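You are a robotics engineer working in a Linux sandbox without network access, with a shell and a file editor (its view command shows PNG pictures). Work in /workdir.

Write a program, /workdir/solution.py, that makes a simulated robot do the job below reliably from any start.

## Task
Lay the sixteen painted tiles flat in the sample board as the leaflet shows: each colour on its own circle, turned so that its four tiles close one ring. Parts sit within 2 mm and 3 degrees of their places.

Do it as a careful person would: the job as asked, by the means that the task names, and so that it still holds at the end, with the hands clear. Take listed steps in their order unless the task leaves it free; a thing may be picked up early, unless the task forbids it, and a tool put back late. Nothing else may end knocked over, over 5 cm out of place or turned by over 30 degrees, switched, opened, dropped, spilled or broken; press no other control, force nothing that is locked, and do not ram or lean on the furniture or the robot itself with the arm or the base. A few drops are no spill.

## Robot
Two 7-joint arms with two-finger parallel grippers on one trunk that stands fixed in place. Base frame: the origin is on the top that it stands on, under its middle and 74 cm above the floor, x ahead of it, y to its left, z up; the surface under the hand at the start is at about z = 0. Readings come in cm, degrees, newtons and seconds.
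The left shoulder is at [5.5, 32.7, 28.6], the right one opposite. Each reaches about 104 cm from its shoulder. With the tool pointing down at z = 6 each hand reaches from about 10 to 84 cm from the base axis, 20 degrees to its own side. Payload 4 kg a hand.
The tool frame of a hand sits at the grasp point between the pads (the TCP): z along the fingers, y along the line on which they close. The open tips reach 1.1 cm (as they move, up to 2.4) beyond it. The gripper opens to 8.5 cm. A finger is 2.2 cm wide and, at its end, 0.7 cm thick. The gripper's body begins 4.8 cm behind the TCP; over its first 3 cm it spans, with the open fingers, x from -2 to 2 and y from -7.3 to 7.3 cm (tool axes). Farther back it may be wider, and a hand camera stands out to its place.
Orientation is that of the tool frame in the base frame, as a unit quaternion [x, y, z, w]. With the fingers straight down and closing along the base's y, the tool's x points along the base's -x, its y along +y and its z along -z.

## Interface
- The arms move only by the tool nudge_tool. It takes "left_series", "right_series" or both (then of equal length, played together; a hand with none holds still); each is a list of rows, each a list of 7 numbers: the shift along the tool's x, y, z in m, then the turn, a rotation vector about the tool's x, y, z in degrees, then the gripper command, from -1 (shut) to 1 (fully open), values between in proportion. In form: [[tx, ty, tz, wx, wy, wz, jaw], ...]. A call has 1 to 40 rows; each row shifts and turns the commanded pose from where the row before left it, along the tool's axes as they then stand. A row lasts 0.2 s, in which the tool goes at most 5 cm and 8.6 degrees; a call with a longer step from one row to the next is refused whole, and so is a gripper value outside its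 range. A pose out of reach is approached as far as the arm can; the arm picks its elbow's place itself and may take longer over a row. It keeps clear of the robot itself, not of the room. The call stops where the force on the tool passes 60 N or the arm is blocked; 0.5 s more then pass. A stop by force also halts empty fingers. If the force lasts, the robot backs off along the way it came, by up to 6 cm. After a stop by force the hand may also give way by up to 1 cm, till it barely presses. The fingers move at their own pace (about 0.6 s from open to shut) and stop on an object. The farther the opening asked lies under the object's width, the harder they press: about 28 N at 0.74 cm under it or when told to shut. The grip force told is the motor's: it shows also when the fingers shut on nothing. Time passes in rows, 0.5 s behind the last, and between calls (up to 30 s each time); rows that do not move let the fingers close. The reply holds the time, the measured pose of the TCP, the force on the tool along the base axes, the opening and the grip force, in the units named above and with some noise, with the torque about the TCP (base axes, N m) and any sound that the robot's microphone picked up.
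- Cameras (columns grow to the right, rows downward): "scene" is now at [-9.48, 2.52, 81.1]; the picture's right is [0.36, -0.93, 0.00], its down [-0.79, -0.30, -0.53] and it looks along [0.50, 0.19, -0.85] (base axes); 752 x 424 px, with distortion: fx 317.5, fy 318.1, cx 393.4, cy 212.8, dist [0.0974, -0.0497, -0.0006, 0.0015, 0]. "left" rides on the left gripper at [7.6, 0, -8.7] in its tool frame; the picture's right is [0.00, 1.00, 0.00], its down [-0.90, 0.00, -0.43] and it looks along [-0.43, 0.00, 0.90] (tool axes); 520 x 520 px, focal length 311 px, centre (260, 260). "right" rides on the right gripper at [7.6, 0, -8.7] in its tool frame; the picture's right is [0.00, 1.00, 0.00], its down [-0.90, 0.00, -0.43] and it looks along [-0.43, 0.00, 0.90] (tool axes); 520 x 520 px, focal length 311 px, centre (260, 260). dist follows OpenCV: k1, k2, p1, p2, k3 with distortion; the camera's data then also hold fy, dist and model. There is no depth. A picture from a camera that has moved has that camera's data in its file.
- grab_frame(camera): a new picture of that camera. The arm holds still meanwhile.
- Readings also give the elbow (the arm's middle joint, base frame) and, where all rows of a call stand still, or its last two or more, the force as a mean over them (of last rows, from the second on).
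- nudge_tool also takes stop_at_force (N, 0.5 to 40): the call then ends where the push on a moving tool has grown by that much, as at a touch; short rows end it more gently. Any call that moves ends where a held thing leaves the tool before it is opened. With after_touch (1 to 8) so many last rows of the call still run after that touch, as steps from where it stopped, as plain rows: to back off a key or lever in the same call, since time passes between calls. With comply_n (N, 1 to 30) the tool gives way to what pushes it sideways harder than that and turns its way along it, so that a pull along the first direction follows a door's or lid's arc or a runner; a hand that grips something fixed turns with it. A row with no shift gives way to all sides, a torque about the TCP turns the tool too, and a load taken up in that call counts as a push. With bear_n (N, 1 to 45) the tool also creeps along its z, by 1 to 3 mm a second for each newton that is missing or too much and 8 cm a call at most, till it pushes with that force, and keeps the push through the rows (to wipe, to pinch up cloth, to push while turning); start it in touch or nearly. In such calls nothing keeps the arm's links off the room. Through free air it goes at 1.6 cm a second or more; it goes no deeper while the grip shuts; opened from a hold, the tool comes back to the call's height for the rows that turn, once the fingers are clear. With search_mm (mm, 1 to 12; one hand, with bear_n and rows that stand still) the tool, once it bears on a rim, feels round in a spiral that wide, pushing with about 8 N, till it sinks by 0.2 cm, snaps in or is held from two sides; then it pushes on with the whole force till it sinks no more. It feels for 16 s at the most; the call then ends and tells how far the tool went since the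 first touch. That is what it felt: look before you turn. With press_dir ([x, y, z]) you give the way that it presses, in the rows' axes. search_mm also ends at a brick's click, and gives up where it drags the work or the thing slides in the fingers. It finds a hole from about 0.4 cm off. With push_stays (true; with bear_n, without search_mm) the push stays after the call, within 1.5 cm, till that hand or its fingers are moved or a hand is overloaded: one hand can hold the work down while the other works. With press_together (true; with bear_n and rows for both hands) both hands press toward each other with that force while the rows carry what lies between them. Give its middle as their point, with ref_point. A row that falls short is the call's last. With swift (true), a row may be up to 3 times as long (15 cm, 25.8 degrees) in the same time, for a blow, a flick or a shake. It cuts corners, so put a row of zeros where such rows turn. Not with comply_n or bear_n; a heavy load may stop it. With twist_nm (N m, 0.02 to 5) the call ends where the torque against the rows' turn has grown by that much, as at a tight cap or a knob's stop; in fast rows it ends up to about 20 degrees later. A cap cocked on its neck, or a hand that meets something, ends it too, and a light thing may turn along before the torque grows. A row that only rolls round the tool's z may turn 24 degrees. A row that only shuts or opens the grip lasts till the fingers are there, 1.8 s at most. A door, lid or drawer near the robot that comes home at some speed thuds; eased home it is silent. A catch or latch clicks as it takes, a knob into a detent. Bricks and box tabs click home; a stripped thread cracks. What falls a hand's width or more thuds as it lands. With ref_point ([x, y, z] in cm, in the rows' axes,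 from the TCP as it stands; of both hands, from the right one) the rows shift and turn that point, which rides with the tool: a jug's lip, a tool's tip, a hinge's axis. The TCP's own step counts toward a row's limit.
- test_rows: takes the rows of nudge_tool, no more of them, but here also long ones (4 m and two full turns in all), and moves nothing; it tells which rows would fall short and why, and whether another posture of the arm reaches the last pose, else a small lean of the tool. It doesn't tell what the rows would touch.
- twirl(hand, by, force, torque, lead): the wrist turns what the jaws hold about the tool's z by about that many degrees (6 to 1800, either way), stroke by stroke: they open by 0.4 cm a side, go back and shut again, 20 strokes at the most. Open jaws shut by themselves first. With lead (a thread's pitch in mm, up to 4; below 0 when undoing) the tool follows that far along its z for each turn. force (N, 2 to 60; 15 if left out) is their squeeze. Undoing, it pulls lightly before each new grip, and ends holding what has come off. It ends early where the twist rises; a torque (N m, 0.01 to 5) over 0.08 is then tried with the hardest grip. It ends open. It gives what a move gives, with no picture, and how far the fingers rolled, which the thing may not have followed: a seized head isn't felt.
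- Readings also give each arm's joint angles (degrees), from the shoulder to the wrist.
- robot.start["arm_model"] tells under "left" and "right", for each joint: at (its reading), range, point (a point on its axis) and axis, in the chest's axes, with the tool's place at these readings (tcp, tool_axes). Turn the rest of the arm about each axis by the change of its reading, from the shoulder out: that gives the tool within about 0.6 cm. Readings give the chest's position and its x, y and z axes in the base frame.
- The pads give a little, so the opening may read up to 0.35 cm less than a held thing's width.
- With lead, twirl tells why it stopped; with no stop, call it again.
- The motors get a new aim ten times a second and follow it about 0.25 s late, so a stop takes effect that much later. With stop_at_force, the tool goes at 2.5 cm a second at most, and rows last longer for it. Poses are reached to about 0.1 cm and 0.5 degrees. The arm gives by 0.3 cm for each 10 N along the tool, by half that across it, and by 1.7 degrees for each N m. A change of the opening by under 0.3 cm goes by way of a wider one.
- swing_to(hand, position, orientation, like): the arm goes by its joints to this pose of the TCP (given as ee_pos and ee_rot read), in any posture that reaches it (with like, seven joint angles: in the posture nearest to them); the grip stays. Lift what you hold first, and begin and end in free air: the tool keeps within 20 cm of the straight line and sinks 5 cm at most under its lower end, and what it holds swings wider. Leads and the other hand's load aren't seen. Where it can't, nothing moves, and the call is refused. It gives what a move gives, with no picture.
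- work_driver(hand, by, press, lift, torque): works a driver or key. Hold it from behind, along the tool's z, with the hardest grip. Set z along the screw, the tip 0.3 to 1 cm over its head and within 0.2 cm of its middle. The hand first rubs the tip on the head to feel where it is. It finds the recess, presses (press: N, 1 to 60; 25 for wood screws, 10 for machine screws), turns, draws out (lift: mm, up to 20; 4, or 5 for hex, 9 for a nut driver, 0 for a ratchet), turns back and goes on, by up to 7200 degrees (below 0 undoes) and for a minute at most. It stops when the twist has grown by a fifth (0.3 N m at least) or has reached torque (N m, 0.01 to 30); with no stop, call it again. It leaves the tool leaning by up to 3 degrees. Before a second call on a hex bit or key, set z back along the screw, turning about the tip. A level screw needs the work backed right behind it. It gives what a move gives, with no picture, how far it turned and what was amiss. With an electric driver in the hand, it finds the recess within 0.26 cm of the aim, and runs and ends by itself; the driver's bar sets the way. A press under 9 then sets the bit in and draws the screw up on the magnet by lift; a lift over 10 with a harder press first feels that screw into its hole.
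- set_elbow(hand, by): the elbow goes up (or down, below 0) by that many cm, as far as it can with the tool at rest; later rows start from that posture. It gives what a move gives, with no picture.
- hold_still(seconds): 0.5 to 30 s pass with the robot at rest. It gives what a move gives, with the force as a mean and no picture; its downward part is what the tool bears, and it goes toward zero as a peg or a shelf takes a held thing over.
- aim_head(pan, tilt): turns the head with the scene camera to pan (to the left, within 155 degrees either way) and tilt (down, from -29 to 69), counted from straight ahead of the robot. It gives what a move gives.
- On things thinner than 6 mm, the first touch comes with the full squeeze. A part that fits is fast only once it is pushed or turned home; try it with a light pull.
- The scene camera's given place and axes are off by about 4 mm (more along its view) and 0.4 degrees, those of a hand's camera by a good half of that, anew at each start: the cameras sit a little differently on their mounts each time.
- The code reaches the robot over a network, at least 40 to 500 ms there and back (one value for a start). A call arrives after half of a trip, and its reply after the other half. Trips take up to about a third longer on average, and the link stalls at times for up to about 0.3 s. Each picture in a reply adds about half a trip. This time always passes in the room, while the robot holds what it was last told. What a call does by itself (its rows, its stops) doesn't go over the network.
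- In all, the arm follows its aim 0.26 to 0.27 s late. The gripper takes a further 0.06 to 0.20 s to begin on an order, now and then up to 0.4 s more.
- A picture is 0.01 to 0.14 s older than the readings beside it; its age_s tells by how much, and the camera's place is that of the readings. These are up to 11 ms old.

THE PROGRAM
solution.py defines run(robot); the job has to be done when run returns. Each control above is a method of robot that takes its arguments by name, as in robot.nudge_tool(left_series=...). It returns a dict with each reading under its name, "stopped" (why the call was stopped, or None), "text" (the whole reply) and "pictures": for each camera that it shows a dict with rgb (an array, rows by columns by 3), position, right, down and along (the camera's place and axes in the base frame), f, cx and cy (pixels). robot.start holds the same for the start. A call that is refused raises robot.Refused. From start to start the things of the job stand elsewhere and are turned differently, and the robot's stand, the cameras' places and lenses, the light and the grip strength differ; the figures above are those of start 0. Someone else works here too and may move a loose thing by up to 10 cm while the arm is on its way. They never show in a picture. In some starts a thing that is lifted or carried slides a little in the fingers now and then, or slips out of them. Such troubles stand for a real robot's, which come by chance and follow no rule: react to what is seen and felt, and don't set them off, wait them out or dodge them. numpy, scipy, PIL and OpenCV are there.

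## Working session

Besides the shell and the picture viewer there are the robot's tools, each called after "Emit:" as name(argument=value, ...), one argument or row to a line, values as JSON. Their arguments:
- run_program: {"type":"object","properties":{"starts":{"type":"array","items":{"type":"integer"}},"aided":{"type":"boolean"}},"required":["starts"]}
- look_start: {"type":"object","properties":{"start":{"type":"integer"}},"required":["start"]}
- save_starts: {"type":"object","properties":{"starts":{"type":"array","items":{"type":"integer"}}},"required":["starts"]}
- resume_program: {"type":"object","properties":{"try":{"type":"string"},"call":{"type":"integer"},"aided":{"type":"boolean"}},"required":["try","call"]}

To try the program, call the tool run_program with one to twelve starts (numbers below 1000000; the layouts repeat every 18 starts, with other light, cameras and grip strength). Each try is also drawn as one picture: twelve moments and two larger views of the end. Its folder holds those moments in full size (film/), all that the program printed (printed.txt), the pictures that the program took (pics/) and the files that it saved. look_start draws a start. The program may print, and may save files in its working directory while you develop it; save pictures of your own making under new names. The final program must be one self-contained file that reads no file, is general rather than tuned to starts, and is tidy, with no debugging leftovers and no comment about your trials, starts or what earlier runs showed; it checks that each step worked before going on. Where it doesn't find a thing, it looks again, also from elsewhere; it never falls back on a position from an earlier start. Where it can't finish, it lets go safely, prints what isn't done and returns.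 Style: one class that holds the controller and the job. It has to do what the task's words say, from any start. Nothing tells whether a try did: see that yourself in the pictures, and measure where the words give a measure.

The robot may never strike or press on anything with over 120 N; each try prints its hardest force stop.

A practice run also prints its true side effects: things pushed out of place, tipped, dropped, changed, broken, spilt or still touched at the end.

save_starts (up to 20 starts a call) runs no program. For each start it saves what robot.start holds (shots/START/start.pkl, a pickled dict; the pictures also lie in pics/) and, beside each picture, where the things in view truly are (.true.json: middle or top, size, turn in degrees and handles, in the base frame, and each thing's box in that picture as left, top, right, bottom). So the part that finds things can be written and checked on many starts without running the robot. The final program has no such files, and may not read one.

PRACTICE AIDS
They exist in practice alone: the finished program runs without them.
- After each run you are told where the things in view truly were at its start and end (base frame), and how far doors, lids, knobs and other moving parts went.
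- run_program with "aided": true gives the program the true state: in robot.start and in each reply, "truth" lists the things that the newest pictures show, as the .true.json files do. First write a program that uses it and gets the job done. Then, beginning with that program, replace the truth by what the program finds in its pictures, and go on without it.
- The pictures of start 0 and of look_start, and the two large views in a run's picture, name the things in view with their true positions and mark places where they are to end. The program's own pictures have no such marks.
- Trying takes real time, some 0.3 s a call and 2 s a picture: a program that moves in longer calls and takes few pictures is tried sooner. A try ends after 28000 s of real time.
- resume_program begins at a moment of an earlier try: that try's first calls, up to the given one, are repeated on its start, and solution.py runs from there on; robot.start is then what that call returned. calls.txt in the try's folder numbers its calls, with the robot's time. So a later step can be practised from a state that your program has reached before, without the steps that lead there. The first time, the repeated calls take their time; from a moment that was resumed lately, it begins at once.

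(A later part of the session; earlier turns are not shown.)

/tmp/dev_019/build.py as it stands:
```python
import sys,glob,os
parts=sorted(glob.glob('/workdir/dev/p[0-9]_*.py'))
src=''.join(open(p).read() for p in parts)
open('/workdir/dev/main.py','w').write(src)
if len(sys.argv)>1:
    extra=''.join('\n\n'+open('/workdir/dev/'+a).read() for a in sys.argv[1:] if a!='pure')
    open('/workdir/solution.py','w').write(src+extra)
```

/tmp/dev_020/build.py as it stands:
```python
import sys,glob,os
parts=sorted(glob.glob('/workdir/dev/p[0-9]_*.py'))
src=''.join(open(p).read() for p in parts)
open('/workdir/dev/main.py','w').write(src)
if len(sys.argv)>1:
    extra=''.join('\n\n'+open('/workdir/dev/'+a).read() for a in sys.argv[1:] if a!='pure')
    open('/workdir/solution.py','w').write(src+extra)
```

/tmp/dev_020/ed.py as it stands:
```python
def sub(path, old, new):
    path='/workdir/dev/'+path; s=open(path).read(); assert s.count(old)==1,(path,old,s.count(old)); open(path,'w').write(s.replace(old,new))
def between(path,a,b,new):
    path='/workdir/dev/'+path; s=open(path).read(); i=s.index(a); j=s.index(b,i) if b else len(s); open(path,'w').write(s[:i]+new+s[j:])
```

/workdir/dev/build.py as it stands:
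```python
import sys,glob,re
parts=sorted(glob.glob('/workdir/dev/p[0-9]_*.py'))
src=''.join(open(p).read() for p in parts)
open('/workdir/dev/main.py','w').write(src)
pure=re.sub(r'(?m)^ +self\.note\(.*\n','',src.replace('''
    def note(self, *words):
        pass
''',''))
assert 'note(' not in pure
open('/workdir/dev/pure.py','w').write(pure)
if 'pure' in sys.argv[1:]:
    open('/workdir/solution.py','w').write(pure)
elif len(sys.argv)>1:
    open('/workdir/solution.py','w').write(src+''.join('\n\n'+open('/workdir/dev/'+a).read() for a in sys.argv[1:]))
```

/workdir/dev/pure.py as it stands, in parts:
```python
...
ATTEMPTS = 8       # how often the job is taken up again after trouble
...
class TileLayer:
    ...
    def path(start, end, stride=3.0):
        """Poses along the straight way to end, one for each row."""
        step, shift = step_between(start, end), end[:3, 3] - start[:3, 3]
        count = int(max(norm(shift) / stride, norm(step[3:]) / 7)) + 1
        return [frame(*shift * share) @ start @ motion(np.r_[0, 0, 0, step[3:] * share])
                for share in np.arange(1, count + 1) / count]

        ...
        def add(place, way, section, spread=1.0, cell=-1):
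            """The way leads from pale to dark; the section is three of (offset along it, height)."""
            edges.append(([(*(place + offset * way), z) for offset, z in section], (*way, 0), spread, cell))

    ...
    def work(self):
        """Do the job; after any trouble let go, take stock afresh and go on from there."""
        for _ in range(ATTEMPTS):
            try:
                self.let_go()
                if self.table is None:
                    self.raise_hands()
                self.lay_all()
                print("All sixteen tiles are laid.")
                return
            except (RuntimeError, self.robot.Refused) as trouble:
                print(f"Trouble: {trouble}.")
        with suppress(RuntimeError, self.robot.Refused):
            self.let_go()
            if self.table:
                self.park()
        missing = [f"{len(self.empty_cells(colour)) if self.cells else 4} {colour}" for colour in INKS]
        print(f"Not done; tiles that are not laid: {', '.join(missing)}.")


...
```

View /workdir/runs/022_start123/film.png

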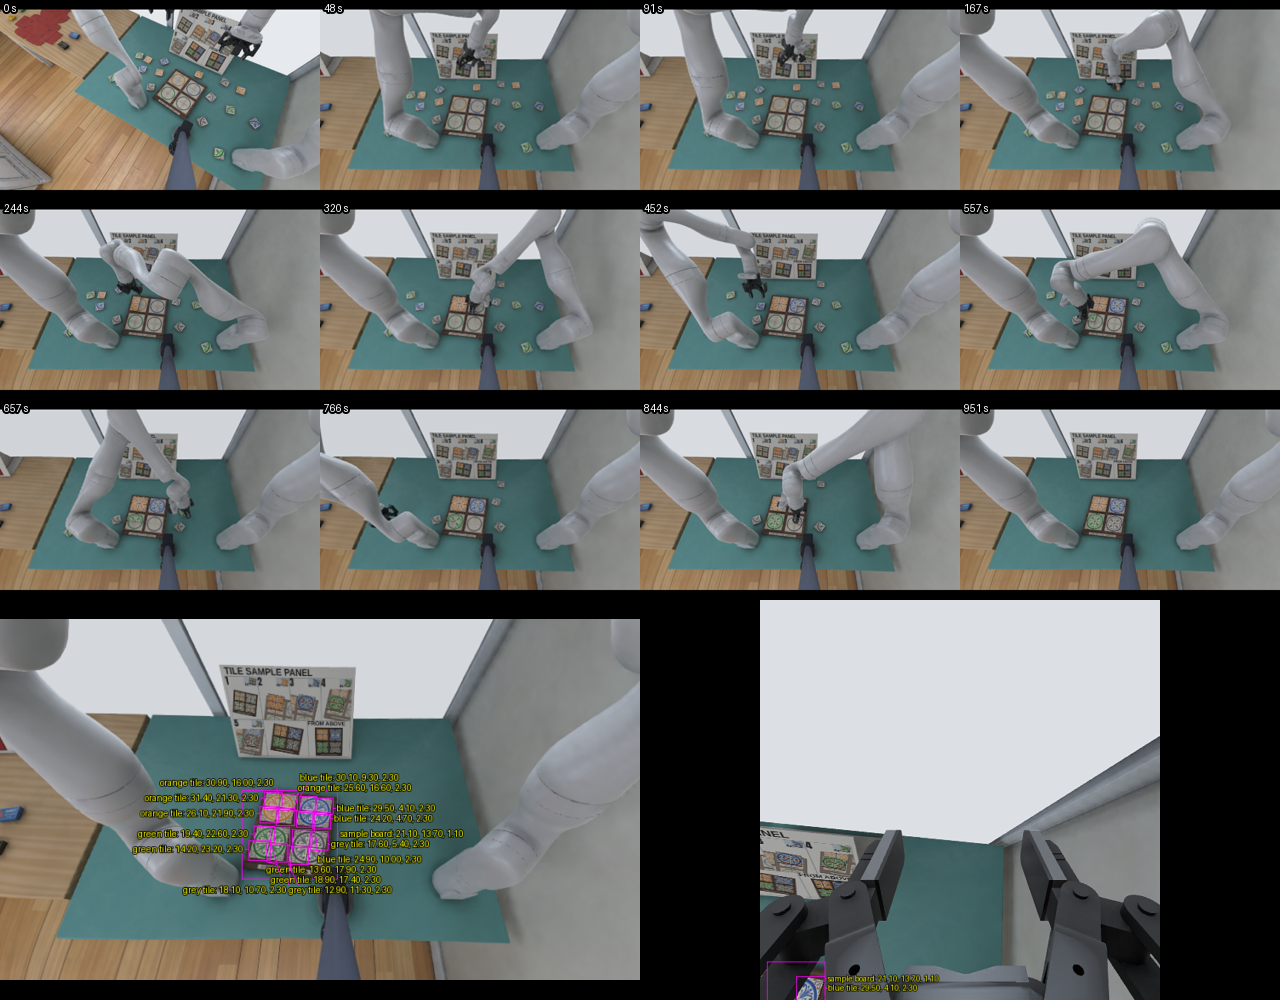

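```bash
cd /workdir; grep -vE "tiles [0-9]" runs/022_start123/log.txt | sed -n 1,60p | cut -c1-230; python3 - <<'E'
import glob,re
for d in sorted(glob.glob('/workdir/runs/022_*')):
    rows=[re.search(r'leaflet score ([\d.-]+) ([\d.]+) \[([^\]]*)\] ([\d.]+)',l).groups() for l in open(d+'/log.txt') if 'leaflet score' in l]
    print(d[-3:],len(rows),[(r[0],r[1],r[2],r[3]) for r in rows if float(r[0])>float(r[1])], 'max excess',max(float(r[0])-float(r[1])+0.15 for r in rows[1:]).__round__(2))
E
```

```text
3s/3r/0c #1    nudge_tool right [37.58 -1.75 46.  ] err [ 0.01 -0.05 -0.03  0.    0.   -0.11] dq 0 dt 2.700 None None 8.510 [ 42.  20.  -5.  54.   2. 106. 134.] room None
5s/5r/0c #2    nudge_tool left [40.38 36.43 46.  ] err [ 0.06 -0.1   0.03  0.   -0.   -0.  ] dq 0 dt 2.200 None None 8.550 [117. -34.  69.  75.  35. 114. 145.] room None
15s/18r/0c #4    swing_to left [58.62 24.1  67.34] err [ 0.01 -0.03  0.04  0.25  0.05 -0.08] dq 2.200 dt 8.300 None None 8.550 [39. 11. 34. 42.  1. 85. -1.] room 8.272
22s/27r/0c #5    swing_to right [ 58.61 -24.11  67.33] err [-0.03  0.01 -0.03  0.02 -0.03  0.06] dq 3.800 dt 7.500 None None 8.510 [38. 11. 32. 42.  2. 85. -1.] room 7.050
23s/32r/1c #6 board score 1.158
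23s/34r/3c #6 leaflet score 1.959 1.450 [51. 15.  0.] 270.000
32s/44r/3c #7    swing_to left [26.46 15.36 18.94] err [-0.   -0.03  0.01 -0.03 -0.05  0.17] dq 0.525 dt 8.800 None None 8.550 [-43.  15. -64. 131. -16.  44. 102.] room 6.172
36s/50r/3c #9    swing_to left [24.93 13.3   9.41] err [ 0.01 -0.04  0.05 -0.1   0.05  0.16] dq 1.856 dt 3.500 None None 8.550 [ 15.  24. -40. 134.  31.  31. 151.] room 5.289
38s/55r/3c #11    swing_to left [30.71 13.49  7.84] err [-0.   -0.02  0.02 -0.09  0.13 -0.05] dq 1.145 dt 2.800 None None 8.550 [ -5.  54. -40. 100.   7.  67. 134.] room 7.063
42s/61r/4c #13    swing_to left [25.98 13.59 16.19] err [ 0.01 -0.03  0.03 -0.05  0.05  0.1 ] dq 0.708 dt 3.700 None None 8.550 [   0.   60. -102.  123.   56.   92.  166.] room 7.856
42s/63r/4c #14 board fit [24.69 13.27] -95.993 729 2259 0.463
42s/65r/4c #14 board fit [24.85 13.18] -96.630 961 2295 0.181
48s/72r/5c #15    swing_to left [42.33 12.37 22.71] err [-0.03 -0.04 -0.   -0.06  0.06  0.24] dq 1.100 dt 6.000 None None 8.550 [ 20.  36. -34.  82.  29.  89.  83.] room 11.289
53s/79r/5c #16    swing_to left [58.62 24.1  67.34] err [-0.01 -0.06 -0.02 -0.24 -0.28 -0.14] dq 4.100 dt 5.100 None None 8.550 [37. 11. 32. 41.  1. 86. -0.] room 8.321
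54s/84r/5c #17 board score 1.140
54s/85r/6c #17 leaflet score 1.959 2.109 [51. 15.  0.] 270.000
60s/91r/7c #18    swing_to left [52.64 17.53 32.04] err [-0.03  0.07  0.02  0.12 -0.1   0.07] dq 0.212 dt 5.600 None None 8.550 [  2.  20. -20.  82.   2.  69.  51.] room 8.432
63s/96r/7c #19    swing_to left [24.77 15.   18.94] err [ 0.01 -0.01 -0.02  0.06 -0.26  0.14] dq 0.523 dt 3.300 None None 8.550 [-34.  28. -71. 123.   4.  54. 102.] room 8.475
66s/101r/7c #21    swing_to left [21.55 13.24  9.41] err [ 0.01  0.01  0.04  0.02  0.23 -0.02] dq 0.397 dt 3.300 None None 8.550 [  5.  32. -63. 137.  49.  38.  84.] room 4.082
70s/108r/7c #23    swing_to left [25.96  8.99  7.84] err [-0.02  0.03  0.06 -0.02 -0.03  0.23] dq 0.860 dt 3.700 None None 8.550 [ 17.  70. -66.  92.  40.  94. 136.] room 7.025
73s/113r/7c #25    swing_to left [22.78 14.16 16.19] err [ 0.04 -0.01 -0.03 -0.2  -0.13  0.08] dq 0.357 dt 2.500 None None 8.550 [ -0.  49. -95. 126.  50.  80. 160.] room 7.623
73s/115r/7c #26 board fit [21.99 13.57] -96.159 1014 2309 0.919
73s/116r/8c #26 board fit [21.82 13.56] -96.267 2331 2349 0.166
91s/150r/21c #27    swing_to left [43.63 11.33 24.71] err [ 0.01 -0.   -0.04  0.   -0.   -0.14] dq 0.750 dt 18.600 None None 8.550 [ 19.  30. -30.  84.  25.  83.  80.] room 10.711
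96s/157r/21c #28    swing_to left [58.62 24.1  67.34] err [ 0.01 -0.07 -0.02  0.2  -0.31  0.28] dq 3.300 dt 4.800 None None 8.550 [38. 11. 33. 41.  1. 86. -0.] room 8.332
98s/160r/21c #29    swing_to right [52.62  2.04 38.98] err [-0.04 -0.03  0.07 -0.2   0.11 -0.17] dq 0.457 dt 2.400 None None 8.510 [34. 18. -1. 77. -4. 58. 28.] room 7.458
101s/164r/21c #30    swing_to right [22.77 10.8  18.9 ] err [ 0.05 -0.06 -0.02 -0.31 -0.1  -0.09] dq 0.777 dt 2.300 None None 8.510 [ 30.  25. -35. 111.  -9.  32.  56.] room 7.735
103s/169r/21c #32    swing_to right [20.79 13.69  9.33] err [0.01 0.04 0.06 0.13 0.22 0.21] dq 1.282 dt 2.500 None None 8.510 [ 57.  41. -24.  94.  20.  50.  80.] room 8.913
107s/175r/21c #34    swing_to right [26.35 16.11  7.82] err [-0.03 -0.02  0.04 -0.19  0.01 -0.03] dq 1.659 dt 3.800 None None 8.510 [ 47.  78. -45.  35.  18. 107. 137.] room 7.013
110s/181r/21c #36    swing_to right [21.66 12.3  16.12] err [ 0.02  0.01 -0.01  0.11 -0.15  0.19] dq 2.688 dt 3.000 None None 8.510 [ 38.  66. -84.  80.  59.  97. 143.] room 7.446
110s/184r/21c #37 board fit [21.85 13.75] -96.477 1859 2250 0.481
110s/186r/22c #37 board fit [21.84 13.68] -96.293 2266 2289 0.137
110s/220r/35c #37 board fit [22.55 13.33] -96.876 640 640 0.133
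129s/241r/36c #38    swing_to right [35.19 37.31 18.6 ] err [ 0.03 -0.02 -0.03  0.13  0.   -0.01] dq 1.415 dt 18.800 None None 8.510 [ 23.  75. -65.  66.  -0.  33.  78.] room 9.011
134s/252r/38c #40    swing_to right [45.06 13.05 14.18] err [-0.03 -0.01 -0.01  0.21  0.18  0.03] dq 1.463 dt 4.700 None None 8.510 [ 15.  55. -34.  71. -12.  60. 101.] room 5.672
136s/254r/38c #41    swing_to right [ 48.71 -12.55  25.38] err [-0.01  0.02 -0.07 -0.    0.11 -0.01] dq 2.225 dt 2.200 None None 8.510 [  8.  35.  -2.  76. -25.  86. 125.] room 6.750
143s/281r/43c #43    swing_to right [39.77 22.65 24.01] err [ 0.03 -0.04  0.08  0.08  0.1  -0.04] dq 0.500 dt 7.100 None None 8.510 [ 43.  49.  -0.  54. -34.  79.  96.] room 10.016
152s/314r/47c #45    swing_to right [ 30.64 -18.5   21.58] err [ 0.03 -0.02  0.    0.02 -0.03  0.08] dq 1.667 dt 9.000 None None 8.510 [ 22.  17.  -2. 108.  -6.  74. 163.] room 7.024
157s/330r/50c #47    swing_to right [  8.93 -14.07  16.72] err [ 0.04  0.01  0.02  0.07  0.1  -0.14] dq 2.693 dt 4.800 None None 8.510 [ 44.  34. -30. 114.  -1.  76. 156.] room 7.693
157s/339r/52c #49 leaflet score 1.529 1.679 [50.5 16.5  0. ] 268.500
157s/339r/53c #49 move right orange [42.9  8.2  0.9] -88.706 to [30.81 16.06  2.7 ] lean 0.000 skew 0.000 7.535 [ 48.    44.34  -0.    80.16  -0.    55.5  133.29]
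161s/344r/53c #50    nudge_tool right [  8.93 -14.07  16.72] err [-0.01 -0.01 -0.01 -0.22  0.01  0.03] dq 0 dt 4.400 None None 6.210 [ 43.  34. -30. 114.  -1.  76. 156.] room 7.687
163s/347r/53c #51    swing_to right [42.9   8.2   9.92] err [-0.06 -0.03  0.04 -0.    0.11  0.26] dq 1.205 dt 2.300 None None 6.210 [ 49.  44.   1.  80.  -1.  56. 134.] room 9.328
165s/353r/53c #54    swing_to right [42.94  8.38  2.42] err [ 0.03 -0.01  0.02 -0.    0.11  0.26] dq 2.579 dt 2.000 None None 6.210 [ 47.  51.  -1.  83.   1.  46. 132.] room 4.763
165s/353r/53c #54 straddle [-1.200 -1.000 0.400]
167s/356r/53c #55    nudge_tool right [42.94  8.38  2.42] err [ 0.02 -0.01 -0.   -0.11 -0.    0.26] dq 0 dt 1.400 None None 5.020 [ 47.  51.  -1.  83.   1.  46. 132.] room 4.852
168s/360r/53c #56    nudge_tool right [42.94  8.38  6.72] err [ 0.    0.   -0.06 -0.11 -0.    0.26] dq 0 dt 1.400 the tile is not in the fingers None 4.000 [ 47.  47.  -2.  81.   2.  52. 132.] room 7.971
170s/363r/53c #57    nudge_tool right [42.94  8.38  8.22] err [ 0.01 -0.08  1.47  0.    0.    0.26] dq 0 dt 0.700 the tile is not in the fingers stopped in row 1 (right hand): the held thing left the tool; the commanded pose is no
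172s/365r/53c #58    nudge_tool right [42.93  8.3   6.75] err [-0.03  0.08 -0.03 -0.11 -0.   -0.  ] dq 0 dt 1.400 None None 6.230 [ 47.  47.  -2.  81.   2.  52. 132.] room 7.929
173s/366r/53c #59    nudge_tool right [42.93  8.3   8.25] err [-0.    0.02 -0.03 -0.11 -0.12 -0.  ] dq 0 dt 1.000 None None 6.230 [ 47.  46.  -2.  81.   2.  53. 132.] room 8.568
174s/367r/53c #60    swing_to right [42.93  8.3  14.25] err [-0.03 -0.04 -0.02 -0.11 -0.12 -0.  ] dq 0.835 dt 1.200 None None 6.230 [ 46.  41.  -4.  77.   3.  61. 131.] room 9.723
174s/380r/56c #62 leaflet score 1.842 1.992 [50.5 15.5  0. ] 268.500
174s/382r/57c #62 move right orange [42.85  8.47  0.9 ] -86.467 to [30.81 16.06  2.7 ] lean 0.000 skew 0.000 5.700 [ 48.22  44.53  -0.    79.75  -0.    55.72 135.3 ]
179s/385r/57c #63    swing_to right [42.85  8.47  9.92] err [-0.01  0.01  0.05 -0.12  0.11  0.1 ] dq 0.705 dt 4.700 None None 6.230 [ 49.  44.   1.  80.  -1.  56. 136.] room 9.312
181s/392r/58c #66    swing_to right [42.87  8.45  2.42] err [-0.02 -0.02  0.03 -0.    0.11  0.06] dq 2.674 dt 2.300 None None 6.230 [ 47.  51.  -2.  82.   2.  46. 134.] room 4.812
181s/392r/58c #66 straddle [-0.100 -0.300 0.600]
182s/395r/58c #67    nudge_tool right [42.87  8.45  2.42] err [ 0.01  0.01 -0.02 -0.    0.11  0.06] dq 0 dt 1.400 None None 5.010 [ 47.  51.  -2.  82.   2.  46. 134.] room 4.818
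184s/397r/58c #68    nudge_tool right [42.87  8.45  6.72] err [-0.01 -0.02 -0.07 -0.11 -0.    0.06] dq 0 dt 1.400 the tile is not in the fingers None 4.000 [ 47.  47.  -3.  81.   2.  52. 134.] room 7.854
186s/401r/58c #69    nudge_tool right [42.87  8.45  8.22] err [ 0.02 -0.09  1.5  -0.11 -0.    0.06] dq 0 dt 0.800 the tile is not in the fingers stopped in row 1 (right hand): the held thing left the tool; the commanded pose is no
188s/402r/58c #70    nudge_tool right [42.85  8.36  6.72] err [-0.04  0.05 -0.04 -0.11 -0.    0.11] dq 0 dt 1.400 None None 6.200 [ 46.  47.  -3.  81.   3.  51. 133.] room 7.861
110 25 [('1.999', '1.450', '52.  11.5  0. ', '270.000')] max excess 0.04
111 25 [('1.908', '1.450', '46.5 21.5  0. ', '3.000')] max excess 0.0
112 22 [('1.946', '1.450', '48.  20.5  0. ', '3.000')] max excess 0.03
113 27 [('1.954', '1.450', '46.  20.5  0. ', '0.000')] max excess 0.0
114 18 [('1.881', '1.450', '54.  21.5  0. ', '0.000')] max excess 0.0
115 22 [('1.955', '1.450', '40.  18.5  0. ', '0.000')] max excess 0.0
116 22 [('1.980', '1.450', '47.67 22.35  0.  ', '0.000')] max excess 0.0
117 28 [('1.929', '1.450', '48.  20.5  0. ', '0.000')] max excess 0.0
120 21 [('1.897', '1.450', '43.5 21.5  0. ', '0.000')] max excess 0.0
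123 28 [('1.959', '1.450', '51. 15.  0.', '270.000')] max excess 0.02
124 23 [('1.981', '1.450', '47.78 19.88  0.  ', '0.000')] max excess 0.01
125 26 [('1.940', '1.450', '47. 21.  0.', '357.000')] max excess 0.02
```

```bash
cd /workdir/dev; python3 - <<'E'
import sys; sys.path.insert(0,'/workdir/dev')
from ed import sub
sub('p7_job.py','''            except (RuntimeError, self.robot.Refused) as trouble:
                print(f"Trouble: {trouble}.")
        with suppress(RuntimeError, self.robot.Refused):
''','''            except troubles as trouble:
                print(f"Trouble: {trouble}.")
        with suppress(*troubles):
''')
sub('p7_job.py','''        for _ in range(ATTEMPTS):
''','''        troubles = (RuntimeError, ValueError, self.robot.Refused)
        for _ in range(ATTEMPTS):
''')
E
python3 build.py; python3 - <<'E'
import ast,re,collections
src=open('/workdir/dev/pure.py').read(); t=ast.parse(src)
words=collections.Counter(re.findall(r'[A-Za-z_]\w*',src))
names=set()
for n in ast.walk(t):
    if isinstance(n,(ast.FunctionDef,ast.ClassDef)): names.add(n.name)
    if isinstance(n,ast.alias): names.add(n.asname or n.name)
    if isinstance(n,ast.Name) and isinstance(n.ctx,ast.Store): names.add(n.id)
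    if isinstance(n,ast.Attribute) and isinstance(n.ctx,ast.Store): names.add(n.attr)
    if isinstance(n,ast.keyword) and n.arg: pass
print('once:',[n for n in names if words[n]<2])
# unused locals
for f in ast.walk(t):
    if isinstance(f,ast.FunctionDef):
        st={n.id for n in ast.walk(f) if isinstance(n,ast.Name) and isinstance(n.ctx,ast.Store)}|{a.arg for a in f.args.args}
        ld={n.id for n in ast.walk(f) if isinstance(n,ast.Name) and isinstance(n.ctx,ast.Load)}
        if st-ld-{'_','self'}: print(f.name,st-ld-{'_','self'})
# record fields
for c in ast.walk(t):
    if isinstance(c,ast.Call) and getattr(c.func,'id','')=='Record':
        for k in c.keywords:
            if k.arg and not re.search(r'\.'+k.arg+r'\b',src): print('field unused',k.arg)
print([i+1 for i,l in enumerate(src.split('\n')) if l!=l.rstrip()], [m.start() and src[:m.start()].count('\n') for m in re.finditer(r'\n\n\n    ',src)])
E
grep -n -B3 -A3 "^    # ---" pure.py | grep -n -c . ; grep -n -B4 "^    # ---" pure.py | cat -A | cut -c1-80 | head -70
```

```text
once: ['__init__']
[] [901]
87
155-        self.held = None            # the tile in the fingers, with its pose
156-        self.setbacks = 0           # moves that failed in a row; they make 
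157-        self.spots = self.doubt = None   # points on the table, and how like
158-$
159:    # ------------------------------------------------------------------ the
--$
270-            if not able.any():$
271-                break$
272-        return np.stack(course, 1), able$
273-$
274:    # ------------------------------------------------------------------ roo
--$
397-    def effort(self, arm, postures):$
398-        """Roughly the seconds that it takes to get to each of these posture
399-        return abs(postures - self.posture(arm)).max(-1) / 15 + 20 * (arm is
400-$
401:    # ------------------------------------------------------------------ mov
--$
518-        if arm is not self.arm:$
519-            self.park()$
520-            self.arm = arm$
521-$
522:    # ------------------------------------------------------------------ pic
--$
620-            image, cv2.warpAffine(np.float32(pattern), cv2.getRotationMatrix
621-            cv2.TM_CCORR) for image, pattern in zip(images, patterns)) for t
622-        return scores.max(0) / scale, np.asarray(turns)[scores.argmax(0)]$
623-$
624:    # ------------------------------------------------------------------ the
--$
693-        best = np.unravel_index(score.argmax(), score.shape)$
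694-        if score[best] > needed:$
695-            self.leaflet = frame(*points[best], turn[best])$
696-$
697:    # ------------------------------------------------------------------ the
--$
784-        self.cells = [Record(colour=colour, filled=False, presses=0,$
785-                             pose=frame(*pane, FLOOR_Z + TILE_HEIGHT, turn) 
786-                      for colour, pane in zip(colours, PANES) for turn in (0
787-$
788:    # ------------------------------------------------------------------ the
--$
901-            return flat$
902-        return free if free and 0.3 < rough[2, 3] < 5 and tilt_of(rough) < 6
903-$
904-$
905:    # ------------------------------------------------------------------ pla
--$
1039-            if move:$
1040-                return move$
1041-        return None$
1042-$
1043:    # ------------------------------------------------------------------ ke
--$
1195-            if all(colours.count(colour) >= len(self.empty_cells(colour)) f
1196-                break$
1197-            self.look_around()$
1198-$
1199:    # ------------------------------------------------------------------ ha
--$
1337-            self.release()$
1338-        elif self.arm.aim[2, 3] < 8:$
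1339-            self.lift(7)$
1340-$
1341:    # ------------------------------------------------------------------ th
```

```bash
cd /workdir/dev; head -c 120 p5_plan.py | cat -A | head -3; sed -i '1{/^$/d}' p5_plan.py; python3 build.py pure; python3 - <<'E'
import re
s=open('/workdir/solution.py').read()
print([s[:m.start()].count('\n') for m in re.finditer(r'\n\n\n    ',s)], s.count('\n'))
print(re.findall(r'.*(?:open\(|pickle|truth|note|debug|time\.).*',s))
E
sed -n 896,908p /workdir/solution.py; tail -32 /workdir/solution.py; cp /workdir/solution.py /tmp/final_v1.py; md5sum /workdir/solution.py
```

```text
$
    # ------------------------------------------------------------------ planning a tile's move$
$
[] 1414
[]
        eye, rough = view.pose[:3, 3], free.pose if free else guess
        place = eye + (rough[:3, 3] - eye) * (eye[2] - TILE_HEIGHT) / (eye[2] - rough[2, 3])
        flat = self.fit_tile(view, frame(*place, yaw_of(rough)), mask, level=True)
        propped = free and (rough[2, 3] > TILE_HEIGHT + 0.25 or tilt_of(rough) > 7)
        if flat and self.board_distance(place) > 2 and not (propped and 1 - flat.match > 1.5 * (1 - free.match) + 0.01):
            return flat
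        return free if free and 0.3 < rough[2, 3] < 5 and tilt_of(rough) < 60 else None

    # ------------------------------------------------------------------ planning a tile's move

    @staticmethod
    def grip(quarter, lean, depth, shift=0.0):
        """The tool's pose in the frame of a tile that it holds.  It leans with its camera on top."""
    def lay_all(self):
        self.take_stock()
        for colour in INKS:
            self.lay_colour(colour)
        for colour in INKS:
            self.inspect(colour)
            self.lay_colour(colour)
        self.park()

    def work(self):
        """Do the job; after any trouble let go, take stock afresh and go on from there."""
        troubles = (RuntimeError, ValueError, self.robot.Refused)
        for _ in range(ATTEMPTS):
            try:
                self.let_go()
                if self.table is None:
                    self.raise_hands()
                self.lay_all()
                print("All sixteen tiles are laid.")
                return
            except troubles as trouble:
                print(f"Trouble: {trouble}.")
        with suppress(*troubles):
            self.let_go()
            if self.table:
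                self.park()
        missing = [f"{len(self.empty_cells(colour)) if self.cells else 4} {colour}" for colour in INKS]
        print(f"Not done; tiles that are not laid: {', '.join(missing)}.")


def run(robot):
    TileLayer(robot).work()
96267809eb5ab60cbe2eae268b45e5c2  /workdir/solution.py
```

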